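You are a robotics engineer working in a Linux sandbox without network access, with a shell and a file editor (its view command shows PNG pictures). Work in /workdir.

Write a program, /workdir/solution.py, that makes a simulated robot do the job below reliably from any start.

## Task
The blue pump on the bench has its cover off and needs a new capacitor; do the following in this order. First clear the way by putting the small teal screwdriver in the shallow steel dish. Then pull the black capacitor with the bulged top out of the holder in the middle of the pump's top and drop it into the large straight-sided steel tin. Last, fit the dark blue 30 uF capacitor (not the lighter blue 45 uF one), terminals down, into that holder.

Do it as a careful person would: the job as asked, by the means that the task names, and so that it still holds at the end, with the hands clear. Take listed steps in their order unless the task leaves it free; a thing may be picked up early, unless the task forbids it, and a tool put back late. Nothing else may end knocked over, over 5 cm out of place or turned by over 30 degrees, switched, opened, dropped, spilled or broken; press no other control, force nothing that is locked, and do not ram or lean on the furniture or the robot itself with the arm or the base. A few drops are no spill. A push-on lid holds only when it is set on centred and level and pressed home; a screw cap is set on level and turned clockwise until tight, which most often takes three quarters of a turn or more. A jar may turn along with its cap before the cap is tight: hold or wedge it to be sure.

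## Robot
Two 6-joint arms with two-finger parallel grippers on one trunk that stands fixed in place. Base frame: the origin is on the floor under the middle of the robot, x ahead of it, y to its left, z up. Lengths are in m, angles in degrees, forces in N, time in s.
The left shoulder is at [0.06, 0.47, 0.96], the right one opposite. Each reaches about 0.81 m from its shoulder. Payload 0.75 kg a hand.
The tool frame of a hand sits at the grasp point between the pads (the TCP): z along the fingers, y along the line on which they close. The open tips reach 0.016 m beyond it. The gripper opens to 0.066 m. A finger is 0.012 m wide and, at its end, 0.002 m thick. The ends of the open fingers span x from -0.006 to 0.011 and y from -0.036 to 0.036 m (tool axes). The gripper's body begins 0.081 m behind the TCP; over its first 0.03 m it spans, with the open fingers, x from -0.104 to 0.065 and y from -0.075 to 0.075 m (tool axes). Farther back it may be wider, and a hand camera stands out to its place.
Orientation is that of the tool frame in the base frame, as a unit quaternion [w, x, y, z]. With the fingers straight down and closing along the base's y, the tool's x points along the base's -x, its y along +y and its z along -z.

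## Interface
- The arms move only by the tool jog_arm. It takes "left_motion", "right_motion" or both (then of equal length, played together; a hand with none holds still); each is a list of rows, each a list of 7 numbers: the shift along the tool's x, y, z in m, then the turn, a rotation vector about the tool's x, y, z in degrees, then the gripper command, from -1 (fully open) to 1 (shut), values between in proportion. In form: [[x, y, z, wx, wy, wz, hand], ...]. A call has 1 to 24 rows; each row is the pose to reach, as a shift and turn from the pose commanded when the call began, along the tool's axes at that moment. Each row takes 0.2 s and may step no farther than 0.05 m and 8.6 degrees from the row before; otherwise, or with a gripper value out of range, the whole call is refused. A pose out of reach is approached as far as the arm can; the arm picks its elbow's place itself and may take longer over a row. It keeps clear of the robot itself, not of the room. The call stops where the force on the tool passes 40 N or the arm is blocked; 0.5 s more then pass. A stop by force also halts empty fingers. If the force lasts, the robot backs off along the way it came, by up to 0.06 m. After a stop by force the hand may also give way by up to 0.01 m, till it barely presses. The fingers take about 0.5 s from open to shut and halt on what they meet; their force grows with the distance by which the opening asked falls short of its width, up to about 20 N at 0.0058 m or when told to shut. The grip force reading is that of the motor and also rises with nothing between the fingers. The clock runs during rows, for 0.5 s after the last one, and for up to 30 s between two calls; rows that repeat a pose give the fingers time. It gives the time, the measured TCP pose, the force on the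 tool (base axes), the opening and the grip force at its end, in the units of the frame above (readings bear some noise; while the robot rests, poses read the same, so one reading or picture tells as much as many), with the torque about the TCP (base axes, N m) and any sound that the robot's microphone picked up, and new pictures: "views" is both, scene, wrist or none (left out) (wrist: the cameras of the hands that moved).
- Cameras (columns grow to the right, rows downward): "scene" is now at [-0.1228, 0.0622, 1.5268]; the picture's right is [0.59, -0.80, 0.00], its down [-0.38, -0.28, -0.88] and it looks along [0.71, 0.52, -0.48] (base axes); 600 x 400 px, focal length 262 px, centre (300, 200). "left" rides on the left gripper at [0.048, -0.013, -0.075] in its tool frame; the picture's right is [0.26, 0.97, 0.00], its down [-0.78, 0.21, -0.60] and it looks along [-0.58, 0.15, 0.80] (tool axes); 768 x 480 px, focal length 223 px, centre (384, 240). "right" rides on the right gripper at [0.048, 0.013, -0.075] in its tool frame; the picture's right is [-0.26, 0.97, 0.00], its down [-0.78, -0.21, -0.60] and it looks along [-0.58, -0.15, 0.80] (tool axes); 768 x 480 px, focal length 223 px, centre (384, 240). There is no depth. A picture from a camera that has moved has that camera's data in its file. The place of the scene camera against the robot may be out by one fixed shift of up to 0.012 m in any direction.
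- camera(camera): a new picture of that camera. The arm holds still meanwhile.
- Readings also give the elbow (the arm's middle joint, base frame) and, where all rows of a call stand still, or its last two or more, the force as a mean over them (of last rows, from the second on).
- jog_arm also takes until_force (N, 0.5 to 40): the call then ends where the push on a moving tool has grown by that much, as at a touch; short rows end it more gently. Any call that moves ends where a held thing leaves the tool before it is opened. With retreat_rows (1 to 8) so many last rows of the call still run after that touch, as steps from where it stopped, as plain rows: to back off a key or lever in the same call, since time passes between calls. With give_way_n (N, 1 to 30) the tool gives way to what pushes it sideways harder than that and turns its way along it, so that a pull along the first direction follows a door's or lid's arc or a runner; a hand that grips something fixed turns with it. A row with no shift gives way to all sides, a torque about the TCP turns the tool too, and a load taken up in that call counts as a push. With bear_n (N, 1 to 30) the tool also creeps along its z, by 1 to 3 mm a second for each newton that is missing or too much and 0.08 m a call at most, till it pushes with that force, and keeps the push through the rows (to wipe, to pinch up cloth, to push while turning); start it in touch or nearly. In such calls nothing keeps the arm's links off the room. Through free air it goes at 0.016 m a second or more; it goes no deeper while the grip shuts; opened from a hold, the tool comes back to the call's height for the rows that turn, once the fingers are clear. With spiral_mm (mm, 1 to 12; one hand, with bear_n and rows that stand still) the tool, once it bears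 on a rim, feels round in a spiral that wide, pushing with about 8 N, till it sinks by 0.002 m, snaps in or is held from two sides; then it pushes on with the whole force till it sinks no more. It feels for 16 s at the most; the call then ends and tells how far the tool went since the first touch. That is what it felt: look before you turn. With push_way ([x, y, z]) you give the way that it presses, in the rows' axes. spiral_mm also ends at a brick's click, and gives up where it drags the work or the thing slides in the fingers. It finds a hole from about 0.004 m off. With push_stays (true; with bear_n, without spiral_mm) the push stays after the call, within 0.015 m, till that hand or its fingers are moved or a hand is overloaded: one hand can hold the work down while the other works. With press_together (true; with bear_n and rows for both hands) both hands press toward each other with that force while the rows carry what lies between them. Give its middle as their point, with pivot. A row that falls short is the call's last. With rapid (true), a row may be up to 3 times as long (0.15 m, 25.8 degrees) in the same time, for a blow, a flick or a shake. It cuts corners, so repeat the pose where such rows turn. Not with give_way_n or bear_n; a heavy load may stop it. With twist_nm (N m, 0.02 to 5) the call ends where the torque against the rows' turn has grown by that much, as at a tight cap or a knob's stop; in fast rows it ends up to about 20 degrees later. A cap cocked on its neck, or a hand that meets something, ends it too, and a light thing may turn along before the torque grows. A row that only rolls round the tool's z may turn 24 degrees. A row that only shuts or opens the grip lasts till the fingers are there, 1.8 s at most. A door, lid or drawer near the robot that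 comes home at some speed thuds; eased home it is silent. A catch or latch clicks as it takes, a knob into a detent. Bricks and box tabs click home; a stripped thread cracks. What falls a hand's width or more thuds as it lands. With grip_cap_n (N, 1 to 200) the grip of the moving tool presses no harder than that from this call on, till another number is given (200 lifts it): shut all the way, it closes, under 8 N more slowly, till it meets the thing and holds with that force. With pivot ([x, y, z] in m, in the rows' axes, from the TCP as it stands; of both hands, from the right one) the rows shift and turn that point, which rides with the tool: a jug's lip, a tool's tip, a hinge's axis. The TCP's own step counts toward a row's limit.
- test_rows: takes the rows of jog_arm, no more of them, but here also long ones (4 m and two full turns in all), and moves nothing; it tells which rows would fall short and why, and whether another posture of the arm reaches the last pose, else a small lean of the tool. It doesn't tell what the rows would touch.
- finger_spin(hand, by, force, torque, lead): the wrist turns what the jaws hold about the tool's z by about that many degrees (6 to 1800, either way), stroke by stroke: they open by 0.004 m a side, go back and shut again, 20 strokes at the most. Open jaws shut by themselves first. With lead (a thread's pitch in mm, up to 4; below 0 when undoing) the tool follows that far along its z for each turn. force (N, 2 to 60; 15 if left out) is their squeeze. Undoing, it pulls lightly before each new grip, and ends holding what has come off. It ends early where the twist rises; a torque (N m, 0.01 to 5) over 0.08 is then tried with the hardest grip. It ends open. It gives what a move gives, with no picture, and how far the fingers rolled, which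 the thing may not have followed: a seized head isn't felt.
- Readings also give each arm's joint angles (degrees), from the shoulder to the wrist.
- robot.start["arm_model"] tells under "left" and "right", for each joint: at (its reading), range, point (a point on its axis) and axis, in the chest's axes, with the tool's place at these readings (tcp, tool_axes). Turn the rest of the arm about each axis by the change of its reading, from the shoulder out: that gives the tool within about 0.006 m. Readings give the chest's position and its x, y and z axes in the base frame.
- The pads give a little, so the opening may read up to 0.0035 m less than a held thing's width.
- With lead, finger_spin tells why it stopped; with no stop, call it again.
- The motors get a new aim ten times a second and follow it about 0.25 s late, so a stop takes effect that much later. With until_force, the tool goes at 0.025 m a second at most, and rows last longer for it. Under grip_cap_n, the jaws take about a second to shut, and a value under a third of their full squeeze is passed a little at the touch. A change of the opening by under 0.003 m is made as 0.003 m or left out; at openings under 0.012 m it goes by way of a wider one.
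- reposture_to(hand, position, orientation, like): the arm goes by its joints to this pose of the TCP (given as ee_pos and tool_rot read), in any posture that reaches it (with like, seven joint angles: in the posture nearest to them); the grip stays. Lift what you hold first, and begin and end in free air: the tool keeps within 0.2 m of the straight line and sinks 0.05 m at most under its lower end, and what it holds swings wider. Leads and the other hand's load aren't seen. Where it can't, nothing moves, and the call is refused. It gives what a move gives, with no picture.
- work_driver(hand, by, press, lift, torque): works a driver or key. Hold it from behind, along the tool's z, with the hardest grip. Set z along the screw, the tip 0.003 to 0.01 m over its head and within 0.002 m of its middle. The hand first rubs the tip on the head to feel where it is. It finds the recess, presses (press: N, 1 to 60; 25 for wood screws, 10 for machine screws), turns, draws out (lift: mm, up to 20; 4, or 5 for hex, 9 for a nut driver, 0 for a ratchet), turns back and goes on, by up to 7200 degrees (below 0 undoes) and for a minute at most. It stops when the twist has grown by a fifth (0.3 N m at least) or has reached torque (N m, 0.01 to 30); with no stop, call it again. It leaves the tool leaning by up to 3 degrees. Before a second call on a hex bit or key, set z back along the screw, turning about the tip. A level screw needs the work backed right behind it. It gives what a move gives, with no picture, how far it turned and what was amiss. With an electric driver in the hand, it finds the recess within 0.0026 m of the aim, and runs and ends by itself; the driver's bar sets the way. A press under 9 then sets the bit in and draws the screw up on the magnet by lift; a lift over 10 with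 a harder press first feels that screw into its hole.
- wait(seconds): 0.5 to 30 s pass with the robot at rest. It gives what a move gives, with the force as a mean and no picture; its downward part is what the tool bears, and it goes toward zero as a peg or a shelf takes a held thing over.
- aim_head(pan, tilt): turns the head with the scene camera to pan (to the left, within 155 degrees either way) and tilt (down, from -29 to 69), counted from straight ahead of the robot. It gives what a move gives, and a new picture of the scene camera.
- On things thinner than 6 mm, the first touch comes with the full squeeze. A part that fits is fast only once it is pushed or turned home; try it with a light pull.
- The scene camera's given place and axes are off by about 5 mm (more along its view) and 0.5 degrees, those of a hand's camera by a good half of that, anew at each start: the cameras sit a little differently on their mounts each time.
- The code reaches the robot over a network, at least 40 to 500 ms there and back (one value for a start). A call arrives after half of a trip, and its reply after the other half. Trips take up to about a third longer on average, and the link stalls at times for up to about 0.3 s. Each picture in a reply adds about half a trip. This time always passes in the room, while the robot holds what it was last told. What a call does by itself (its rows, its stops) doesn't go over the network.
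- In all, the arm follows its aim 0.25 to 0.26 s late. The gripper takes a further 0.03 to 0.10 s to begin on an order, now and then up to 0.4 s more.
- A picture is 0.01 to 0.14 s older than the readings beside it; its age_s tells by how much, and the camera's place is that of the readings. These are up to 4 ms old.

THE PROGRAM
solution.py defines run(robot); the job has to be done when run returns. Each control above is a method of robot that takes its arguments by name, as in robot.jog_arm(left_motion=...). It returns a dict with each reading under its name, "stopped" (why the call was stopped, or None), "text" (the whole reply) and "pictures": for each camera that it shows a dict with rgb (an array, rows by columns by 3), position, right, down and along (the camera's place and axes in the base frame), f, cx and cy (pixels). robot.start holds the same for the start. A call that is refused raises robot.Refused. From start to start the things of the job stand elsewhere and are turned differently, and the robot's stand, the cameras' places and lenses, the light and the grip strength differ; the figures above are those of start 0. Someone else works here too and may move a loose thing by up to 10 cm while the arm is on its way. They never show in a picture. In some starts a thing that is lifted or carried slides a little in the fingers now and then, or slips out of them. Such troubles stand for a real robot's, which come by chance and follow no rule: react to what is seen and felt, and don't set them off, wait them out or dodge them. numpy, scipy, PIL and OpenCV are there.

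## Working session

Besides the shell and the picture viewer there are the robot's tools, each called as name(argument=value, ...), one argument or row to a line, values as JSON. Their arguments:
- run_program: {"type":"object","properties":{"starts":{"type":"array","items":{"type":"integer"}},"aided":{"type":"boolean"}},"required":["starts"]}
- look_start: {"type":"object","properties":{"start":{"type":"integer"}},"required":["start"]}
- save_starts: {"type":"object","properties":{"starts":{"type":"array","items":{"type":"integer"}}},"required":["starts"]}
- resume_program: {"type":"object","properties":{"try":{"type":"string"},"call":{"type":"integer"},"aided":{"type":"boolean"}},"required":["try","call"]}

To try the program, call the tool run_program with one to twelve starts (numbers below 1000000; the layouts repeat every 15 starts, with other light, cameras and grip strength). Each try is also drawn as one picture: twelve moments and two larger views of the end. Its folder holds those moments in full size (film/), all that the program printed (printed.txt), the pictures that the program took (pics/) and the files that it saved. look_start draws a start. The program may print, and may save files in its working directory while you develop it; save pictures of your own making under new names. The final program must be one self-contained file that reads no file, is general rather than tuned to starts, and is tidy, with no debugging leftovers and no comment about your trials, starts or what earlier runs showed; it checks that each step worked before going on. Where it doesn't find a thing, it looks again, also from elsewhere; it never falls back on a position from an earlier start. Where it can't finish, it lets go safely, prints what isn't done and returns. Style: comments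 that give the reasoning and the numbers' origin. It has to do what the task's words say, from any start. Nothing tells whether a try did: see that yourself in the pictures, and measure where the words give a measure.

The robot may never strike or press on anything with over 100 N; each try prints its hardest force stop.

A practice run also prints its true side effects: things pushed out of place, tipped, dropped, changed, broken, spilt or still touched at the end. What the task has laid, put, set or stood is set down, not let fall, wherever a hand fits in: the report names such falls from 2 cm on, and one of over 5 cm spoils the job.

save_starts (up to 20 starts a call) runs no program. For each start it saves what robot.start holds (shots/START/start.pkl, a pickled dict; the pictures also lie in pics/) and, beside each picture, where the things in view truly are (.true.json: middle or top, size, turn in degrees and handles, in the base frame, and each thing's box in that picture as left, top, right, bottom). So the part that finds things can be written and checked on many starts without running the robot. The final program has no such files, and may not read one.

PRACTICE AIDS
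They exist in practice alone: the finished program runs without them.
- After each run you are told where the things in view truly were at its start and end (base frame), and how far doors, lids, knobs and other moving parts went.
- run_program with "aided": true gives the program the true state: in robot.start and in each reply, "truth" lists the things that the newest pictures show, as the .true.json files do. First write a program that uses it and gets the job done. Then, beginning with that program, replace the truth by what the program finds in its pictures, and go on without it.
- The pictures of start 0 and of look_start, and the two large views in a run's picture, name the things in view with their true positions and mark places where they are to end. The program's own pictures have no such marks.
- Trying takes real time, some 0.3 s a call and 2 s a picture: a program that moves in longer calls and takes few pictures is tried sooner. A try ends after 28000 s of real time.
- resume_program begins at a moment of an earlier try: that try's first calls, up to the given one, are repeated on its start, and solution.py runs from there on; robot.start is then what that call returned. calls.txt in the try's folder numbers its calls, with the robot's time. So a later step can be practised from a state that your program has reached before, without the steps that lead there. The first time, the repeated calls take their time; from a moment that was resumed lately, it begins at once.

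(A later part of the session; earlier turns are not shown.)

run_program(
  starts=[0,5,12,14,3,10],
)

```text
start 0: the program ran to its end; ended at 433 s after 167 calls; force stops 0; side effects: none; picture: runs/020_start0/film.png
truly, at the start (base frame, m): small screwdriver middle [0.321, 0.775, 1.1], turned -135.0 degrees; nut dish middle [0.375, 0.585, 0.801], turned -53.0 degrees; bulged capacitor middle [0.318, 0.841, 1.094], turned 175.0 degrees; scrap tin middle [0.53, 0.479, 0.825], turned -46.0 degrees; new dark blue thirty microfarad capacitor middle [0.532, 0.788, 0.822], turned -93.0 degrees; blue submersible pump middle [0.292, 0.87, 0.947], turned 135.0 degrees; blue pump cord middle [0.226, 1.003, 0.897]; blue pump plug middle [0.005, 1.065, 0.95], turned 135.0 degrees
truly, at the end (base frame, m): small screwdriver middle [0.189, 0.789, 0.787], turned 106.0 degrees; nut dish middle [0.375, 0.585, 0.801], turned -53.0 degrees; bulged capacitor middle [0.318, 0.841, 1.094], turned 175.0 degrees; scrap tin middle [0.53, 0.479, 0.825], turned -46.0 degrees; new dark blue thirty microfarad capacitor middle [0.532, 0.788, 0.822], turned -93.0 degrees
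Trying again, as the left arm was stopped in row 1 (left hand): the held thing left the tool; the commanded pose is now the measured one.
Trying again, as the screwdriver is not where it was.
Trying again, as not found: screwdriver.
Trying again, as not found: screwdriver.
Trying again, as not found: screwdriver.
Trying again, as not found: screwdriver.
Trying again, as not found: screwdriver.
Trying again, as not found: screwdriver.
Trying again, as not found: screwdriver.
Trying again, as not found: screwdriver.
Trying again, as not found: screwdriver.
Trying again, as not found: screwdriver.
Not done: put the screwdriver in the dish; drop the bulged capacitor into the tin; fit the 30 uF capacitor.

start 5: the program ran to its end; ended at 166 s after 95 calls; force stops 0; side effects: none; picture: runs/020_start5/film.png
truly, at the start (base frame, m): small screwdriver middle [0.321, 0.775, 1.1], turned -135.0 degrees; nut dish middle [0.344, 0.594, 0.801], turned -47.0 degrees; bulged capacitor middle [0.318, 0.841, 1.094], turned 175.0 degrees; scrap tin middle [0.522, 0.502, 0.825], turned -53.0 degrees; new dark blue thirty microfarad capacitor middle [0.503, 0.655, 0.822], turned 116.0 degrees; blue submersible pump middle [0.292, 0.87, 0.947], turned 135.0 degrees; blue pump cord middle [0.226, 1.003, 0.897]; blue pump plug middle [0.005, 1.065, 0.95], turned 135.0 degrees
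truly, at the end (base frame, m): small screwdriver middle [0.341, 0.592, 0.801], turned -73.0 degrees; nut dish middle [0.344, 0.594, 0.801], turned -47.0 degrees; bulged capacitor middle [0.522, 0.502, 0.829], turned 49.0 degrees; scrap tin middle [0.522, 0.502, 0.825], turned -53.0 degrees; new dark blue thirty microfarad capacitor middle [0.32, 0.843, 1.091], turned -169.0 degrees
truly, parts that move: blue pump impeller turns from 0 (shut) to 360 (open) degrees: 0 at the start, 0 to 0 on the way, 0 at the end; vice jaw slides from 0 (shut) to 80 (open) mm: 0 at the start, 0 to 0 on the way, 0 at the end
All three steps are done.

start 12: the program ran to its end; ended at 324 s after 197 calls; force stops 0; side effects: none; picture: runs/020_start12/film.png
truly, at the start (base frame, m): small screwdriver middle [0.475, 0.121, 1.1], turned 180.0 degrees; nut dish middle [0.393, -0.057, 0.801], turned 72.0 degrees; bulged capacitor middle [0.52, 0.17, 1.094], turned 130.0 degrees; scrap tin middle [0.421, -0.231, 0.825], turned 91.0 degrees; new dark blue thirty microfarad capacitor middle [0.541, -0.017, 0.822], turned 43.0 degrees; vice jaw middle [0.42, -0.605, 0.85], slid to 0.0 (shut 0.0, open 0.08); blue pump cord middle [0.569, 0.35, 0.897]; vice screw bar middle [0.42, -0.68, 0.826], turned to -0.0 degrees (shut 0.0, open 200.0); blue submersible pump middle [0.522, 0.209, 0.947], turned 90.0 degrees
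truly, at the end (base frame, m): small screwdriver middle [0.393, -0.06, 0.801], turned 145.0 degrees; nut dish middle [0.393, -0.057, 0.801], turned 72.0 degrees; bulged capacitor middle [0.398, -0.234, 0.832], turned 65.0 degrees; scrap tin middle [0.421, -0.231, 0.825], turned 91.0 degrees; new dark blue thirty microfarad capacitor middle [0.52, 0.17, 1.091], turned 34.0 degrees; blue pump cord middle [0.569, 0.35, 0.897]; vice jaw middle [0.42, -0.605, 0.85], slid to 0.0 (shut 0.0, open 0.08); blue submersible pump middle [0.522, 0.209, 0.947], turned 90.0 degrees
truly, parts that move: vice jaw slides from 0 (shut) to 80 (open) mm: 0 at the start, 0 to 0 on the way, 0 at the end; vice screw bar turns from 0 (shut) to 200 (open) degrees: -0 at the start, -0 to -0 on the way, -0 at the end; blue pump impeller turns from 0 (shut) to 360 (open) degrees: 0 at the start, 0 to 0 on the way, -0 at the end; inner race of the new bearing turns from 0 (shut) to 360 (open) degrees: -0 at the start, -0 to -0 on the way, -0 at the end
Trying again, as the bulged capacitor is not where it was.
Trying again, as the bulged capacitor is not where it was.
Trying again, as not found: bulged capacitor.
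All three steps are done.

start 14: the program ran to its end; ended at 356 s after 193 calls; force stops 0; side effects: none; picture: runs/020_start14/film.png
truly, at the start (base frame, m): small screwdriver middle [0.525, -0.029, 1.1], turned 180.0 degrees; nut dish middle [0.444, -0.159, 0.801], turned 179.0 degrees; bulged capacitor middle [0.57, 0.02, 1.094], turned 130.0 degrees; scrap tin middle [0.458, -0.349, 0.825], turned 105.0 degrees; new dark blue thirty microfarad capacitor middle [0.586, -0.268, 0.822], turned -76.0 degrees
truly, at the end (base frame, m): small screwdriver middle [0.447, -0.156, 0.801], turned 131.0 degrees; nut dish middle [0.444, -0.159, 0.801], turned 179.0 degrees; bulged capacitor middle [0.452, -0.344, 0.829], turned 24.0 degrees; scrap tin middle [0.458, -0.349, 0.825], turned 105.0 degrees; new dark blue thirty microfarad capacitor middle [0.57, 0.02, 1.091], turned -80.0 degrees; oil jug middle [0.552, 0.5, 0.838], turned 90.0 degrees
truly, parts that move: blue pump impeller turns from 0 (shut) to 360 (open) degrees: 0 at the start, 0 to 0 on the way, -0 at the end; orange breaker lever turns from -32 (shut) to 32 (open) degrees: -32 at the start, -32 to -32 on the way, -32 at the end; vice jaw slides from 0 (shut) to 80 (open) mm: 0 at the start, 0 to 0 on the way, 0 at the end; inner race of the new bearing turns from 0 (shut) to 360 (open) degrees: -0 at the start, -0 to -0 on the way, -0 at the end
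Trying again, as the right arm was stopped in row 3 (right hand): the held thing left the tool; the commanded pose is now the measured one.
Trying again, as the right arm was stopped in row 1 (right hand): the held thing left the tool; the commanded pose is now the measured one.
All three steps are done.

start 3: the program ran to its end; ended at 294 s after 167 calls; force stops 0; side effects: none; picture: runs/020_start3/film.png
truly, at the start (base frame, m): small screwdriver middle [0.475, 0.021, 1.1], turned 180.0 degrees; nut dish middle [0.365, -0.116, 0.801], turned -84.0 degrees; bulged capacitor middle [0.52, 0.07, 1.094], turned 130.0 degrees; scrap tin middle [0.403, -0.315, 0.825], turned 131.0 degrees; new dark blue thirty microfarad capacitor middle [0.567, -0.152, 0.822], turned 26.0 degrees; vice jaw middle [0.42, -0.705, 0.85], slid to 0.0 (shut 0.0, open 0.08); blue pump cord middle [0.569, 0.25, 0.897]
truly, at the end (base frame, m): small screwdriver middle [0.366, -0.115, 0.801], turned 142.0 degrees; nut dish middle [0.365, -0.116, 0.801], turned -84.0 degrees; bulged capacitor middle [0.4, -0.304, 0.829], turned 21.0 degrees; scrap tin middle [0.403, -0.315, 0.825], turned 131.0 degrees; new dark blue thirty microfarad capacitor middle [0.52, 0.069, 1.091], turned -66.0 degrees; blue pump plug middle [0.456, 0.45, 0.95], turned 90.0 degrees; oil jug middle [0.502, 0.55, 0.838], turned 90.0 degrees; blue pump cord middle [0.569, 0.25, 0.897]; vice jaw middle [0.42, -0.705, 0.85], slid to 0.0 (shut 0.0, open 0.08)
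truly, parts that move: vice jaw slides from 0 (shut) to 80 (open) mm: 0 at the start, 0 to 0 on the way, 0 at the end; blue pump impeller turns from 0 (shut) to 360 (open) degrees: 0 at the start, 0 to 0 on the way, 0 at the end; orange breaker lever turns from -32 (shut) to 32 (open) degrees: -32 at the start, -32 to -32 on the way, -32 at the end
All three steps are done.

start 10: the program ran to its end; ended at 363 s after 193 calls; force stops 0; side effects: none; picture: runs/020_start10/film.png
truly, at the start (base frame, m): small screwdriver middle [0.463, 0.775, 1.1], turned -135.0 degrees; nut dish middle [0.522, 0.632, 0.801], turned -49.0 degrees; bulged capacitor middle [0.46, 0.841, 1.094], turned 175.0 degrees; scrap tin middle [0.647, 0.5, 0.825], turned -162.0 degrees; new dark blue thirty microfarad capacitor middle [0.712, 0.759, 0.822], turned -161.0 degrees; blue submersible pump middle [0.433, 0.87, 0.947], turned 135.0 degrees; blue pump cord middle [0.367, 1.003, 0.897]
truly, at the end (base frame, m): small screwdriver middle [0.519, 0.636, 0.801], turned -119.0 degrees; nut dish middle [0.522, 0.632, 0.801], turned -49.0 degrees; bulged capacitor middle [0.648, 0.497, 0.829], turned 58.0 degrees; scrap tin middle [0.647, 0.5, 0.825], turned -162.0 degrees; new dark blue thirty microfarad capacitor middle [0.712, 0.759, 0.822], turned -161.0 degrees; blue pump capacitor holder top [0.46, 0.841, 1.049], turned 135.0 degrees
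truly, parts that move: blue pump impeller turns from 0 (shut) to 360 (open) degrees: 0 at the start, 0 to 0 on the way, 0 at the end; vice jaw slides from 0 (shut) to 80 (open) mm: 0 at the start, 0 to 0 on the way, 0 at the end; inner race of the new bearing turns from 0 (shut) to 360 (open) degrees: -0 at the start, -0 to -0 on the way, -0 at the end
Trying again, as the 30 uF capacitor is not where it was.
Trying again, as the 30 uF capacitor is not where it was.
Trying again, as the 30 uF capacitor is not where it was.
Trying again, as not found: 30 uF capacitor.
Trying again, as the 30 uF capacitor is not where it was.
Trying again, as the 30 uF capacitor is not where it was.
Trying again, as not found: 30 uF capacitor.
Trying again, as the 30 uF capacitor is not where it was.
Trying again, as the 30 uF capacitor is not where it was.
Trying again, as the 30 uF capacitor is not where it was.
Trying again, as the 30 uF capacitor is not where it was.
Trying again, as not found: 30 uF capacitor.
Not done: fit the 30 uF capacitor.
```

```bash
cd /workdir && ls && ls runs | tail -20 && wc -l parts/*.py && cat parts/00_head.py parts/10_geom.py parts/20_arm.py
```

```text
dev
ov.py
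parts
parts_v1
parts_v2
pics
runs
shots
solution.py
start0
012_start7
012_start9
014_start2
014_start7
014_start9
015_start9
016_start7
016_start9
017_start1
017_start2
017_start6
017_start7
018_start6
019_start7
020_start0
020_start10
020_start12
020_start14
020_start3
020_start5
   34 parts/00_head.py
   68 parts/10_geom.py
  229 parts/20_arm.py
   98 parts/30_plan.py
  143 parts/40_view.py
  261 parts/50_find.py
  111 parts/60_moves.py
  602 parts/70_job.py
 1546 total
"""Clear the top of the blue pump, and swap its bulged capacitor for the 30 uF one.

The head camera finds the pump, the dish, the tin and the new capacitor roughly. As the hands lie
millimetres and degrees from where they are read, every grasp and every delivery is then measured
again in the picture of the hand that does it. Lengths are in metres and angles in radians.
"""
from contextlib import suppress
from dataclasses import dataclass, field

import cv2
import numpy as np
from scipy.ndimage import map_coordinates, uniform_filter1d
from scipy.sparse.csgraph import dijkstra
from scipy.spatial.transform import Rotation

DEG = np.pi / 180
UP = np.array([0.0, 0.0, 1.0])

# Sizes of the things, and heights above the floor as they stand on the bench. They were measured
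# by fitting circles to close pictures. No place or heading is assumed.
BENCH = 0.780
# The deck is the pump's brown top. A dark flange runs round it, a white ring round its holder.
DECK, DECK_R, FLANGE_R = 1.093, 0.0653, 0.0775
RING_R, HOLDER_DEPTH = 0.0231, 0.044
STUD_XY, STUD_R, STUD_RISE, LUG_R = 0.060, 0.004, 0.022, 0.016
PIPE_AT, PIPE_R, PIPE_TOP = 0.125, 0.026, 1.045
# Where the red lead lies on the deck, counted from the pump's back.
LEAD_AT = 115 * DEG
DISH_R, DISH_TOP, DISH_FLOOR_R, DISH_FLOOR = 0.075, 0.822, 0.0625, 0.792
TIN_R, TIN_TOP, TIN_FLOOR = 0.060, 0.870, 0.785
# Radii, and heights from the middle. A capacitor's sleeve begins 6.5 mm above the ends of its terminals.
HANDLE = ((0.0068, -0.0245), (0.0068, 0.0245))
SLEEVE = ((0.020, -0.0347), (0.020, 0.0412), (0.0175, 0.0437))
BULGED = ((0.020, -0.034), (0.020, 0.039), (0.018, 0.0435), (0.013, 0.047), (0.007, 0.049))


# ---------------------------------------------------------------- geometry

def unit(v):
    return v / np.linalg.norm(v, axis=-1, keepdims=True)


def turn(rotvec):
    return Rotation.from_rotvec(rotvec).as_matrix()


def turn_of(matrix):
    return Rotation.from_matrix(matrix).as_rotvec()


def about(angle, i, j):
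    """The rotation that turns axis i toward axis j; one for each of the angles."""
    R = np.zeros(np.shape(angle) + (3, 3)) + np.eye(3)
    R[..., i, i] = R[..., j, j] = np.cos(angle)
    R[..., j, i], R[..., i, j] = np.sin(angle), -np.sin(angle)
    return R


def about_y(angle):
    return about(angle, 2, 0)


def about_z(angle):
    return about(angle, 0, 1)


def aim(yaw, pitch):
    """Tool axes for fingers that point along yaw and dip by pitch, with the camera on top."""
    return about_z(yaw) @ about_y(np.pi / 2 + pitch) @ about_z(np.pi)


def tilt_to(axis, start=UP):
    """The shortest rotation that takes `start` to `axis`."""
    normal = np.cross(start, axis)
    return turn(normal / max(np.linalg.norm(normal), 1e-9) * np.arctan2(np.linalg.norm(normal), start @ axis))


def level(angle):
    return np.stack([np.cos(angle), np.sin(angle), np.zeros_like(angle)], -1)


def bearing(v):
    return np.arctan2(v[..., 1], v[..., 0])


def at_height(p, z):
    return np.array([p[0], p[1], z])


def beads(a, b, radius, count):
    """Spheres (x, y, z, r) strung from a to b."""
    return np.c_[np.linspace(a, b, count), np.full(count, radius)]


def placed(spheres, p, R):
    """Spheres given in the frame (p, R), in the base frame."""
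    return np.c_[p + spheres[:, :3] @ R.T, spheres[:, 3]]


def apart(a, b):
    """Distance as seen from above."""
    return np.linalg.norm((a - b)[..., :2], axis=-1)


# ---------------------------------------------------------------- the arms

FULL_OPENING = 0.066


class Trouble(Exception):
    """A step did not go as planned; the job looks again and decides anew."""


class Arm:
    """Kinematics, shape and motion of one arm. A posture q is six joint angles in radians."""

    # Half the width of each joint's friction band: a command that turns round has to cross it
    # before the joint follows. Measured by stepping each joint to and fro, and set a little
    # low, as falling short is mended by the next small step while overshooting is not.
    PLAY = np.array([0.13, 0.92, 0.43, 0.12, 0.20, 0.08]) * DEG
    # How far each joint may truly stand from its reading, as fitted to pictures from many postures.
    OFFSETS = np.array([0.5, 0.5, 1.0, 3.0, 1.5, 2.5]) * DEG
    JOINTS = [0, 1, 3, 4, 5, 6]
    # All joints but the last roll at rest: straight ahead, with the hand well above the pump's top.
    REST = np.array([0, -20, 90, 0, 70]) * DEG

    def __init__(self, robot, side):
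        self.robot, self.side = robot, side
        model = robot.start["arm_model"][side]
        points = np.array(model["point"])
        self.shoulder = points[1] + robot.start["chest position"]
        self.upper = np.linalg.norm(points[3] - points[1])
        self.fore = np.linalg.norm(points[5] - points[3])
        self.wrist = np.linalg.norm(model["tcp"] - points[5])
        # The elbow sits 0.06 m ahead of the 0.3 m upper arm's line.
        self.crank = np.arctan2(0.06, 0.3)
        roll = np.sign(model["axis"][0][2])
        self.signs = np.array([roll, 1, 1, roll, 1, roll])
        # Elbow and wrist always keep some bend: straight, they would not follow a planned path.
        self.limits = (np.array(model["range"])[self.JOINTS] + [3, -3]) * DEG
        self.limits[[2, 4], 0] = self.crank + 12 * DEG, 10 * DEG
        # The state of the calibration, and how unsure it is: the joints' offsets, the pump's place.
        self.offsets, self.landmark = np.zeros(6), np.zeros(2)
        self.doubt = np.diag(np.r_[self.OFFSETS, 1, 1] ** 2)
        self.play = np.zeros(6)
        self.opening = FULL_OPENING
        self.read(robot.start)

    def read(self, reply):
        w, x, y, z = reply[self.side + "_tool_rot"]
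        self.width = reply[self.side + "_gripper_width"]
        self.q = np.array(reply[self.side + "_joint angles"])[self.JOINTS] * self.signs * DEG
        self.read_p = np.array(reply[self.side + "_ee_pos"])
        self.read_R = Rotation.from_quat([x, y, z, w]).as_matrix()
        # The pose reading is finer than the joint readings, except near a straight wrist.
        finer = self.postures(self.read_p, self.read_R) + self.offsets
        if np.abs(finer - self.q).max() < 2 * DEG:
            self.q = finer
        self.p, self.R = self.pose(self.q)

    def calibrate(self, at, axis, height, noise):
        """A step of a Kalman filter for the joints' offsets. An upright thing at a known height
        was seen `at` a place and with an `axis` in tool axes. `noise` is how far its place may be
        from the pump's, and how unsure its height and its tilt are."""
        def miss(state):
            p, R = self.frames(self.q + state[:6])[2:]
            return np.r_[p + R @ at - [*state[6:], height], (R @ axis)[:2]]

        state = np.r_[self.offsets, self.landmark]
        slopes = np.array([miss(state + step) - miss(state) for step in 1e-5 * np.eye(8)]).T / 1e-5
        # Play and sag change the offsets a little all the time. Seen 3 cm off, the pump has moved.
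        moved = noise[0] < 0.03 < np.linalg.norm(miss(state)[:2])
        self.doubt += np.diag(np.r_[0.07 * self.OFFSETS, moved, moved] ** 2)
        spread = slopes @ self.doubt @ slopes.T + np.diag(np.repeat(noise, (2, 1, 2)) ** 2)
        gain = self.doubt @ slopes.T @ np.linalg.inv(spread)
        self.offsets, self.landmark = np.split(state - gain @ miss(state), [6])
        self.doubt -= gain @ slopes @ self.doubt
        self.p, self.R = self.pose(self.q)

    # -- kinematics

    def frames(self, q):
        """Elbow, wrist, TCP and tool axes, as they would be read."""
        base = about_z(q[0])
        elbow = self.shoulder + base @ about_y(q[1] + self.crank)[:, 2] * self.upper
        fore = base @ about_y(q[1] + q[2])
        wrist = elbow + fore[:, 2] * self.fore
        R = fore @ about_z(q[3]) @ about_y(q[4]) @ about_z(q[5])
        return elbow, wrist, wrist + R[:, 2] * self.wrist, R

    def pose(self, q):
        """TCP and tool axes, as they truly are."""
        return self.frames(q + self.offsets)[2:]

    def postures(self, p, R):
        """The elbow-up posture for each of the poses; NaN where one is out of reach."""
        w = p - R[..., 2] * self.wrist - self.shoulder
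        d = np.clip(np.linalg.norm(w, axis=-1), 0.05, self.upper + self.fore - 1e-6)
        lean = np.arctan2(np.hypot(w[..., 0], w[..., 1]), w[..., 2])
        unequal = self.upper ** 2 - self.fore ** 2
        upper = lean - np.arccos((d * d + unequal) / (2 * self.upper * d)) - self.crank
        fore = lean + np.arccos((d * d - unequal) / (2 * self.fore * d))
        M = about_y(-fore) @ about_z(-bearing(w)) @ R
        q = np.stack([bearing(w), upper, fore - upper, bearing(M[..., 2]),
                      np.arccos(np.clip(M[..., 2, 2], -1, 1)), np.arctan2(M[..., 2, 1], -M[..., 2, 0])], -1)
        q -= self.offsets
        return np.where(((q > self.limits[:, 0]) & (q < self.limits[:, 1])).all(-1, keepdims=True), q, np.nan)

    def solve(self, p, R):
        q = self.postures(p, R)
        return None if np.isnan(q[0]) else q

    def at_rest(self):
        return np.abs(self.q - self.rest())[:3].max() < 6 * DEG

    def rest(self):
        return np.r_[self.REST, self.q[5]]

    def strain(self, q):
        """0 in an easy posture, rising to 1 for each joint that nears a limit."""
        room = np.minimum(q - self.limits[:, 0], self.limits[:, 1] - q)
        return (np.maximum(1 - room / (np.array([10, 10, 35, 20, 25, 15]) * DEG), 0) ** 2).sum(-1)

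    # -- shape

    def fingers(self, opening, count=6):
        """Spheres that cover the fingers, in tool axes (outlines taken from side views of them)."""
        parts = []
        for side in (1, -1):
            for t in np.linspace(0, 1, count):
                r = 0.003 + 0.009 * t
                y, z = side * (opening / 2 + r + 0.005 * t), 0.013 - 0.068 * t
                parts.append(beads([0.007 + 0.006 * t, y, z], [-0.019 * t, y, z], r, 2))
        return np.vstack(parts)

    def hand(self, opening):
        """The fingers, the camera on top, their rail, the body, and the bracket underneath."""
        cube = 0.014 * self.signs[0]
        return np.vstack([self.fingers(opening, 9),
                          beads([0.053, cube, -0.082], [0.02, cube, -0.086], 0.012, 3),
                          beads([-0.004, -opening / 2 - 0.01, -0.074], [-0.004, opening / 2 + 0.01, -0.074], 0.02, 2),
                          beads([-0.015, -0.058, -0.097], [-0.015, 0.058, -0.097], 0.018, 7),
                          beads([0.007, -0.058, -0.097], [0.007, 0.058, -0.097], 0.018, 7),
                          beads([-0.01, 0, -0.12], [-0.01, 0, -0.19], 0.036, 3),
                          beads([-0.055, 0, -0.128], [-0.082, 0, -0.12], 0.032, 2)])

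    def body(self, q, shape):
        """Spheres given in tool axes, and those of the forearm, in the base frame."""
        elbow, wrist, p, R = self.frames(q + self.offsets)
        return placed(shape, p, R), beads(elbow, wrist, 0.035, 8)

    # -- motion

    def follow(self, path, speed=0.04):
        """Play a path of postures, with at most `speed` metres and 6 degrees a row."""
        knots, goals = [self.q] + list(path), []
        for a, b in zip(knots, knots[1:]):
            probe = [self.pose(q) for q in np.linspace(a, b, 5)]
            span = max(max(np.linalg.norm(p1 - p0) / speed, np.linalg.norm(turn_of(R1 @ R0.T)) / (6 * DEG))
                       for (p0, R0), (p1, R1) in zip(probe, probe[1:]))
            goals += list(np.linspace(a, b, int(max(4 * span, np.abs(b - a).max() / (9 * DEG))) + 2)[1:])
        for first in range(0, len(goals), 18):
            self.send(goals[first:first + 18])

    def send(self, goals, **options):
        """One call. Each joint's command leads by its friction band in the way that it turns."""
        start = previous = self.q
        p0, R0 = self.frames(start + self.play)[2:]
        grip = float(np.clip(1 - 2 * self.opening / FULL_OPENING, -1, 1))
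        play, rows, last = self.play.copy(), [], np.zeros(6)
        for q in goals:
            turning = np.abs(q - previous) > 0.03 * DEG
            play[turning] = (np.sign(q - previous) * self.PLAY)[turning]
            previous = np.where(turning, q, previous)
            p, R = self.frames(q + play)[2:]
            row = np.r_[R0.T @ (p - p0), turn_of(R0.T @ R) / DEG]
            # The interface takes 0.05 m and 8.6 degrees a row.
            parts = int(max(np.linalg.norm((row - last)[:3]) / 0.049, np.linalg.norm((row - last)[3:]) / 8.3)) + 1
            rows += [[*map(float, step), grip] for step in np.linspace(last, row, parts + 1)[1:]]
            last = row
        try:
            reply = self.robot.jog_arm(**{self.side + "_motion": rows[:24]}, **options)
        except self.robot.Refused as refusal:
            raise Trouble(f"a move was refused: {refusal}") from refusal
        self.read(reply)
        followed = (np.abs(self.q - start) > 0.25 * DEG) & (play * (self.q - start) > 0)
        self.play = np.where(followed, play, np.clip(play + goals[-1] - self.q, -self.PLAY, self.PLAY))
        if reply["stopped"]:
            self.play[:] = 0
            raise Trouble(f"the {self.side} arm was {reply['stopped']}")

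    def slide(self, p, R=None, speed=0.012):
        """Take the TCP straight to a pose near by."""
        p0, R0 = self.p, self.R
        swing = np.zeros(3) if R is None else turn_of(R @ R0.T)
        count = int(max(np.linalg.norm(p - p0) / 0.012, np.linalg.norm(swing) / (4 * DEG))) + 1
        path = [self.solve(p0 + s * (p - p0), turn(s * swing) @ R0) for s in np.arange(1, count + 1) / count]
        if any(q is None for q in path) or np.abs(np.diff([self.q, *path], axis=0)).max() > 40 * DEG:
            raise Trouble("a pose is out of reach")
        self.follow(path, speed)

    def settle(self, p, R, within=0.0015, tries=5):
        """Slide to a pose, and again until the reading is there."""
        for _ in range(tries):
            if np.linalg.norm(self.p - p) < within and np.linalg.norm(turn_of(R @ self.R.T)) < 1.2 * DEG:
                return
            self.slide(p, R)

    def nudge(self, point, axis, goal):
        """Take a point that rides with the tool a few millimetres to `goal`, keeping `axis` about
        upright. A joint with a wide friction band lands badly when it turns round, so the others
        stand in for it: half a millimetre off counts like two degrees of lean."""
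        def miss(q):
            p, R = self.pose(q)
            return np.r_[(p + R @ point - goal) / 0.0005, (R @ axis)[:2] / (2 * DEG)]

        slopes = np.array([miss(self.q + step) - miss(self.q) for step in 1e-4 * np.eye(6)]).T / 1e-4
        weights = np.full(6, 1 / (10 * DEG))
        for _ in range(3):
            step = np.linalg.solve(slopes.T @ slopes + np.diag(weights ** 2), -slopes.T @ miss(self.q))
            weights = np.where(step * self.play < 0.5 * self.PLAY * np.abs(step), (self.PLAY / (0.45 * DEG)) ** 3 / DEG, weights)
        step = np.where(np.abs(step) > 0.15 * self.PLAY, step, 0)
        self.send([self.q + step / 2, self.q + step])

    def press(self, seconds, force):
        """Creep straight down until the hand bears on something with that force."""
        self.send([self.q] * int(seconds / 0.2), bear_n=force, push_way=[float(v) for v in -UP @ self.read_R])

    def grip(self, opening):
        self.opening = opening
        self.send([self.q] * 4)
```

```bash
cd /workdir && cat parts/70_job.py | head -420
```

```text
# ---------------------------------------------------------------- knowing what is where

# To a hand that is 6 degrees off, things may seem this much too high or too low.
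LIFTS = np.arange(-0.03, 0.031, 0.0075).reshape(3, 3)


class Scene:
    """All that is known of the bench, and how pictures keep it up to date. What has no known
    place, or has lost it, is None."""

    def __init__(self, robot):
        self.robot = robot
        self.arms = [Arm(robot, "left"), Arm(robot, "right")]
        self.dish = Vessel("dish", DISH_RINGS, DISH_RINGS, DISH_R, DISH_TOP, DISH_FLOOR)
        self.tin = Vessel("tin", TIN_RINGS, FAR_TIN_RINGS, TIN_R, TIN_TOP, TIN_FLOOR)
        self.driver = Thing("screwdriver", 0.0068, 0.0245, HANDLE, teal, "teal", 0.06, 55 * DEG, self.dish, blade=0.040)
        self.old = Thing("bulged capacitor", 0.020, 0.0405, BULGED, black, "dark", 0.2, 35 * DEG, self.tin)
        self.new = Thing("30 uF capacitor", 0.020, 0.0412, SLEEVE, navy, "navy", 0.08, 26 * DEG)
        self.vessels, self.things = (self.dish, self.tin), (self.driver, self.old, self.new)
        self.deck = self.yaw = None
        self.held = self.grip = None

    def note(self, *a):
        pass

    def room(self, without=None):
        posts, sites = pump_posts(self.deck, self.yaw or 0.0), [self.deck]
        posts += [post(arm.shoulder, 0.08, 1.0) for arm in self.arms]
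        for vessel in self.vessels:
            if vessel.at is not None:
                posts += [post(vessel.at, vessel.radius, vessel.top, hollow=True),
                          post(vessel.at, vessel.radius, vessel.floor - 0.004)]
                sites.append(vessel.at)
        for thing in self.things:
            if thing.pose:
                sites.append(thing.pose.at)
                if thing not in (self.held, without):
                    posts += [post(s, s[3], s[2] + s[3] + 0.009 * (thing is self.old))
                              for s in thing.spheres(thing.pose.at, thing.pose.axis)]
        return Room(posts, np.array(sites), level(self.yaw or 0.0))

    def shape(self, arm):
        if self.held and self.grip.arm is arm:
            return np.vstack([arm.hand(arm.width), self.held.spheres(self.grip.at, self.grip.axis)])
        return arm.hand(max(arm.width, arm.opening))

    def vessel_under(self, at):
        return next((v for v in self.vessels if v.at is not None and apart(at, v.at) < v.radius - 0.01), None)

    def level_under(self, at):
        vessel = self.vessel_under(at)
        return vessel.floor if vessel else DECK if apart(at, self.deck) < FLANGE_R + 0.015 else BENCH

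    def on_pump(self, thing):
        return thing is not self.held and thing.pose is not None and thing.pose.at[2] > PIPE_TOP

    def in_holder(self, thing):
        return self.on_pump(thing) and thing.pose.axis[2] > 0.9 and apart(thing.pose.at, self.deck) < 0.008

    def is_home(self, thing):
        if thing.vessel:
            return self.vessel_under(thing.pose.at) is thing.vessel
        return self.in_holder(thing) and thing.pose.at[2] - thing.half < DECK - HOLDER_DEPTH + 0.005

    def reachable(self, at):
        """Within an arm's reach, and in front of the robot's own table."""
        return (np.minimum(*(apart(at, arm.shoulder) for arm in self.arms)) < 0.82) & (at[..., 0] > 0.23)

    def plausible(self, item, at):
        """A place is ruled out once two close looks have found nothing there."""
        return self.reachable(at) & (sum(apart(at, doubt) < 0.05 for doubt in item.doubts) < 2)

    # -- pictures

    def head_view(self, pan, tilt):
        reply = self.robot.aim_head(pan=float(np.clip(pan / DEG, -150, 150)), tilt=float(min(tilt / DEG, 68)))
        blockers = []
        for arm in self.arms:
            elbow, wrist = arm.frames(arm.q)[:2]
            blockers += [arm.body(arm.q, self.shape(arm))[0] + [0, 0, 0, 0.012], beads(elbow, wrist, 0.05, 8),
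                         beads(arm.shoulder, elbow, 0.045, 8), beads(elbow, elbow, 0.08, 1),
                         beads(arm.shoulder, arm.shoulder - 0.1 * UP, 0.1, 2)]
        return View(reply["pictures"]["scene"], np.vstack(blockers))

    def hand_view(self, arm):
        """A picture of a hand's camera. A load is measured in it, and then left out of it."""
        fingers = arm.fingers(arm.width, 9) + [0, 0, 0, 0.003]
        picture = self.robot.camera(camera=arm.side)["pictures"][arm.side]
        view = View(picture, placed(fingers, arm.p, arm.R), arm)
        if self.held and self.grip.arm is arm:
            self.see_load(view)
        return view

    def learn(self, view, pose, height, noise):
        """A thing at a known height tells how the hand is off. Returns its place as seen with
        that correction."""
        arm, pixel = view.arm, view.project(pose.at)
        arm.calibrate((pose.at - arm.p) @ arm.R, pose.axis @ arm.R, height, noise)
        view.ride(arm.p, arm.R)
        return view.on_level(pixel, height)

    def load(self):
        arm = self.grip.arm
        return Pose(arm.p + arm.R @ self.grip.at, arm.R @ self.grip.axis)

    def see_load(self, view):
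        """A capacitor may have slid down or swung in the fingers; it stays square to them."""
        thing, arm, pose = self.held, view.arm, self.load()
        if arm.width < thing.radius:
            raise Trouble(f"the {thing.name} has slipped out")
        floor = DECK if apart(pose.at, self.deck) < 0.01 else 0
        if not thing.blade:
            square = arm.R @ unit(self.grip.axis * [1, 0, 1])
            guesses = [Pose(pose.at - slide * UP, square) for slide in (0, 0.012, 0.025)]
            seen = snap_thing(view, thing, guesses, 2 * DEG, floor)
            self.note("load", seen.fit, (seen.at - arm.p) @ arm.R, seen.axis @ arm.R)
            if seen.fit > 0.45:
                pose, self.grip = seen, Grip(arm, (seen.at - arm.p) @ arm.R, seen.axis @ arm.R)
        hide_thing(view, thing, pose, floor)

    def see_deck(self, view):
        """Where a load hides the far half of the rings, their tilt is better known than seen."""
        sway, tilt_noise = (0.5 * DEG, 3 * DEG) if self.held and self.held.radius > 0.01 else (2 * DEG, 0.5 * DEG)
        for half in (0.03, 0.13):
            guesses = [find_rings(view, DECK_RINGS, self.deck, half, lifts) for lifts in LIFTS]
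            deck, clear = snap_rings(view, DECK_RINGS, [Pose(self.deck, UP), *guesses], sway), view.clear
            for thing in filter(self.in_holder, self.things):
                hide_thing(view, thing, Pose(deck.at + thing.pose.at - self.deck, UP), deck.at[2])
            deck, view.clear = snap_rings(view, DECK_RINGS, [deck], sway), clear
            self.note("deck", deck.fit, deck.at, deck.axis, view.arm.offsets / DEG)
            if deck.fit > 0.55:
                break
        else:
            raise Trouble("the pump's top is not seen")
        shift = self.learn(view, deck, DECK, (0.002, 0.0002, tilt_noise)) - self.deck
        for thing in filter(self.on_pump, self.things):
            thing.pose = Pose(thing.pose.at + shift, thing.pose.axis)
        self.deck = self.deck + shift

    def vote_vessel(self, view, vessel, rings, around, half, lifts):
        others = [v.at for v in self.vessels if v is not vessel and v.at is not None] + [self.deck]
        return find_rings(view, rings, at_height(around, vessel.top), half, lifts,
                          lambda at: self.plausible(vessel, at) & np.all([apart(at, o) > 0.11 for o in others], 0))

    def see_vessel(self, view, vessel):
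        """It may have been moved by 0.1 m."""
        rough = self.vote_vessel(view, vessel, vessel.rings, vessel.at, 0.13, LIFTS.ravel()[1:-1])
        fine = snap_rings(view, vessel.rings, [rough], 1 * DEG)
        self.note(vessel.name, rough.fit, fine.fit, fine.at)
        if rough.fit < 0.2 or fine.fit < 0.45:
            vessel.doubts.append(vessel.at)
            vessel.at = None
            raise Trouble(f"the {vessel.name} is not where it was")
        vessel.at = self.learn(view, fine, vessel.top, (9, 0.004, 4 * DEG))

    def spot_in_holder(self, view, thing):
        guesses = [thing.resting(self.deck - depth * UP, UP) for depth in (HOLDER_DEPTH, 0.025, 0.005)]
        pose = snap_thing(view, thing, guesses, 2 * DEG, DECK + 0.003)
        self.note("holder", thing.name, pose.fit, pose.at - self.deck, pose.axis)
        depth = DECK + thing.half - pose.at[2]
        if pose.fit > 0.45 and apart(pose.at, self.deck) < 0.012 and 0 < depth < HOLDER_DEPTH + 0.008:
            return Pose(self.deck + (thing.half - min(depth, HOLDER_DEPTH)) * UP, UP)
        return None

    def spot_in_vessel(self, view, thing):
        """There it may lean any way and be half hidden, so it is only asked that a seventh of its
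        side's worth of its colour shows in the vessel's mouth."""
        vessel = thing.vessel
        floor = at_height(vessel.at, vessel.floor)
        mouth = view.mask(view.project(circle(vessel.at, UP, vessel.radius - 0.008)[0]))
        side = 4 * thing.radius * thing.half * (view.f / np.linalg.norm(floor + thing.radius * UP - view.eye)) ** 2
        share = (thing.colour(view) & mouth & view.clear).sum() / side
        self.note("in vessel", thing.name, share)
        return thing.resting(floor, level(self.yaw) if thing.blade else UP) if share > 1 / 7 else None

    def spot_resting(self, view, thing, around, half, levels):
        """The best pose of a thing that stands or lies near `around` on one of the levels."""
        poses = [pose for z in levels for pose in find_thing(view, thing, at_height(around, z), half)
                 if self.level_under(pose.at) == z and self.plausible(thing, pose.at)]
        poses = sorted(poses, key=lambda pose: 0.4 * apart(pose.at, around) - pose.fit)[:3]
        self.note(thing.name, poses)
        if not view.arm:
            # From as far as the head, standing and lying look alike.
            return next((pose for pose in poses if pose.axis[2] > 0.7 and pose.fit > 0.4), None)
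        if not thing.blade:
            poses = [snap_thing(view, thing, [pose], 2 * DEG) for pose in poses]
            self.note(thing.name, poses)
        pose = max(poses, key=lambda pose: pose.fit, default=None)
        if pose is None or pose.fit < (0.6 if thing.blade else 0.5):
            return None
        if thing.blade:
            return Pose(pose.at, blade_way(view, pose))
        if pose.axis[2] > 0.7:
            return Pose(self.learn(view, pose, self.level_under(pose.at) + thing.half, (9, 0.002, 1.5 * DEG)), UP)
        at = self.learn(view, pose, self.level_under(pose.at) + thing.radius, (9, 0.002, 9))
        return Pose(at, unit(pose.axis * [1, 1, 0]))

    def spot(self, view, thing, around, half, with_pump):
        """Where a hand's picture shows a thing; None if it does not."""
        pose = None
        if with_pump and not thing.blade:
            pose = self.spot_in_holder(view, thing)
        if not pose and thing.vessel and thing.vessel.at is not None and apart(around, thing.vessel.at) < half:
            pose = self.spot_in_vessel(view, thing)
        levels = [DISH_FLOOR, TIN_FLOOR, BENCH] + ([DECK] if with_pump else [])
        return pose or self.spot_resting(view, thing, around, half, levels)

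    def see_thing(self, arm, thing, half):
        """A close look at a thing, and at what it is on or in."""
        view, with_pump = self.hand_view(arm), self.on_pump(thing)
        if with_pump:
            self.see_deck(view)
        elif self.vessel_under(thing.pose.at):
            self.see_vessel(view, self.vessel_under(thing.pose.at))
        pose = self.spot(view, thing, thing.pose.at, half, with_pump)
        if pose is None:
            self.doubt(thing)
            raise Trouble(f"the {thing.name} is not where it was")
        thing.pose = pose

    def doubt(self, thing):
        thing.doubts.append(thing.pose.at)
        thing.pose = None


# ---------------------------------------------------------------- the job

# Putting a thing down to take it anew costs as much as two joints at their limits.
RELAY = 2.5


class Job(Scene):
    def __init__(self, robot):
        super().__init__(robot)
        self.taken = []
        # After each trouble the choice among good ways gets more varied, so as not to repeat it.
        self.variety, self.random = 0.0, np.random.default_rng(0)

    # -- getting about

    def travel(self, arm, p, R):
        q = arm.solve(p, R)
        if q is None:
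            raise Trouble("a pose is out of reach")
        for other in self.arms:
            if other is not arm:
                self.park(other)
        self.go(arm, q)

    def go(self, arm, goal):
        """The arm halts at each corner of its way, or it would cut them."""
        self.arm = arm
        for q in route(arm, goal, self.room(), self.shape(arm)):
            arm.follow([q])

    def park(self, arm):
        if not arm.at_rest():
            self.go(arm, arm.rest())

    # -- searching

    def lookouts(self):
        """Pictures of the bench: the head's, then those of hands held high over the pump and
        to both sides of it."""
        for arm in self.arms:
            self.park(arm)
        way = self.deck - 0.25 * UP - self.robot.start["pictures"]["scene"]["position"]
        yield self.head_view(bearing(way), np.arctan2(-way[2], np.hypot(*way[:2])))
        aside = np.cross(unit(way * [1, 1, 0]), UP)
        for shift, turn_by in ((0, 0.25), (0, -0.25), (0.2, 0), (0, 0.6), (0.4, 0), (-0.15, 0)):
            target = self.deck + shift * aside - 0.1 * (shift != 0) * np.cross(UP, aside)
            arm = min(self.arms, key=lambda arm: apart(arm.shoulder, target))
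            for pitch in np.arange(42, 15, -4) * DEG:
                R = aim(bearing(target - arm.shoulder) + turn_by, pitch)
                q = arm.solve(target - 0.10 * R[:, 2] + 0.08 * UP, R)
                if q is not None and arm.strain(q) < 0.6:
                    arm.opening = FULL_OPENING if arm.opening else 0.0
                    self.travel(arm, *arm.pose(q))
                    yield self.hand_view(arm)
                    break

    def seek_pump(self):
        """From afar, with the head turned this way and that until it shows well. An arm may hide
        it; they start above all things, and the way to their rest only leads higher."""
        for arm in self.arms:
            if not arm.at_rest():
                arm.follow([arm.rest()])
        found = []
        for pan in (self.robot.start["head pan, tilt"][0], 0, 50, -50, 100, -100):
            found.append(find_pump(self.head_view(pan * DEG, 35 * DEG), self.reachable))
            self.note("pump", found[-1])
            if found[-1].fit > 0.55:
                break
        self.deck = max(found, key=lambda pose: pose.fit).at
        self.old.pose = self.old.resting(self.deck - HOLDER_DEPTH * UP, UP)

    def missing(self):
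        return (["pump"] * (self.yaw is None) + [v.name for v in self.vessels if v.at is None]
                + [thing.name for thing in self.things if thing.pose is None])

    def survey(self):
        """Find all that has no known place. Small and black things are left to the hands' cameras."""
        if self.deck is None:
            self.seek_pump()
        for view in self.lookouts():
            with_pump = False
            if view.arm:
                with suppress(Trouble):
                    self.see_deck(view)
                    with_pump = True
            if with_pump and self.yaw is None:
                self.yaw = pump_yaw(view, self.deck)
            for vessel in self.vessels:
                if vessel.at is None:
                    pose = self.vote_vessel(view, vessel, vessel.far_rings, self.deck, 0.6, (-0.01, 0, 0.01))
                    self.note("survey", vessel.name, pose)
                    vessel.at = at_height(pose.at, vessel.top) if pose.fit > 0.38 else None
            for thing in self.things:
                if thing.pose is None and view.arm:
                    thing.pose = self.spot(view, thing, self.deck, 0.55, with_pump)
                elif thing.pose is None and thing is self.new:
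                    thing.pose = self.spot_resting(view, thing, self.deck, 0.55, [BENCH])
            if not self.missing():
                return
        for item in (*self.vessels, *self.things):
            item.doubts.clear()
        raise Trouble("not found: " + ", ".join(self.missing()))

    # -- planning

    def varied(self, site):
        site.ways[:, 3] += self.variety * self.random.random(len(site.ways))
        return site

    def site_of(self, thing, pose):
        """Where a thing is taken from."""
        spot, vessel = pose.at - thing.height(pose.axis) * UP, self.vessel_under(pose.at)
        if pose.axis[2] > 0.7:
            ways = upright()
        else:
            ways = lying([bearing(pose.axis)], np.arange(-40, 41, 5) if thing.blade else (0,))
        rim = vessel.top + 0.025 if vessel else DECK + 0.012 if spot[2] > 1.0 else 0
        return self.varied(Site(spot, ways, max(rim - spot[2], 0.03)))

    def goal_of(self, thing):
        if thing is self.new:
            site = Site(self.deck - HOLDER_DEPTH * UP, upright(), HOLDER_DEPTH + 0.015, 50 * DEG, True)
        else:
            leans = (0, -15, 15, -45, 45, -90, 90, -135, 135, 180)
            ways = lying(YAWS, tilts=TILTS) if thing.blade else upright(leans, (0.015, 0.03, 0.05, 0.10))
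            vessel = thing.vessel
            site = Site(at_height(vessel.at, vessel.floor), ways, vessel.top + 0.025 - vessel.floor, final=True)
        return self.varied(site)

    def rests(self, thing):
        """Free places on the bench, each as a site to put a thing and one to take it again. They
        lie between the pump's middle and the vessels' front, where there is sure to be bench."""
        room, back = self.room(), level(self.yaw)
        room.floor = 0.0
        known = [v.at for v in self.vessels if v.at is not None] or [self.deck - 0.1 * back]
        front = np.mean(known, 0) @ back - 0.04
        for at in level_grid(at_height((self.deck + known[0]) / 2, BENCH), 0.2, 0.04).reshape(-1, 3):
            if (front < at @ back < self.deck @ back and room.gaps(np.r_[at + 0.02 * UP, 0.06][None]) > 0
                    and all(apart(at, other) > 0.06 for other in self.taken)):
                for axis in level(np.arange(4) * 90 * DEG) if thing.blade else [UP]:
                    ways = lying([bearing(axis)], tilts=TILTS) if thing.blade else upright()
                    yield Site(at, ways), self.site_of(thing, thing.resting(at, axis))

    def plan(self, thing, aside=False):
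        """The next grasp and where it is to lead: the goal if one grip serves both places, else
        a free spot on the bench from which one does. With `aside`, any free spot will do."""
        free, full, known = self.room(without=thing), self.room(), {}
        # The very tips are left out: they are meant to touch.
        hands = {arm: arm.hand(thing.opening) for arm in self.arms}
        hands = {arm: shape[shape[:, 2] < 0] for arm, shape in hands.items()}

        def move(grip, site, taking):
            if (grip, site, taking) not in known:
                near = grip.arm.q if self.held or site is source else None
                shape = hands[grip.arm]
                if not taking:
                    shape = np.vstack([shape, thing.spheres(grip.at, grip.axis)[5:] * [1, 1, 1, 0]])
                known[grip, site, taking] = best_move(thing, grip, site, full if site is source else free, shape, near)
            return known[grip, site, taking]

        def leg(grips, start, end):
            best = np.inf, None, None
            for grip in grips:
                take = Move(0.0, grip) if start is None else move(grip, start, True)
                if take.cost < best[0]:
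                    put = move(grip, end, False)
                    best = min(best, (take.cost + put.cost, take, put), key=lambda option: option[0])
            return best

        grips = [grip for arm in self.arms for grip in grips_for(thing, arm)]
        source, first = (None, [self.grip]) if self.held else (self.site_of(thing, thing.pose), grips)
        goal = None if aside else self.goal_of(thing)
        cost, take, put = (np.inf, None, None) if aside else leg(first, source, goal)
        for rest, again in self.rests(thing) if cost > RELAY else ():
            there = leg(first, source, rest)
            if there[0] + RELAY < cost:
                onward = there[0] + RELAY + (0 if aside else leg(grips, again, goal)[0])
                if onward < cost:
                    cost, take, put = onward, there[1], there[2]
        if np.isinf(cost):
            if not self.held:
                self.doubt(thing)
            raise Trouble(f"no way is found to move the {thing.name}")
        self.note("plan", cost, take.cost, put.cost, take.grip.arm.side, take.grip.pitch / DEG, put.site.final, put.site.spot, put.drop, bearing(put.R[:, 2]) / DEG)
        return take, put

    # -- taking

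    def fetch(self, thing):
        """Look from afar, plan anew, and look twice more on the way in; then grip and lift."""
        looked = None
        for _ in range(4):
```

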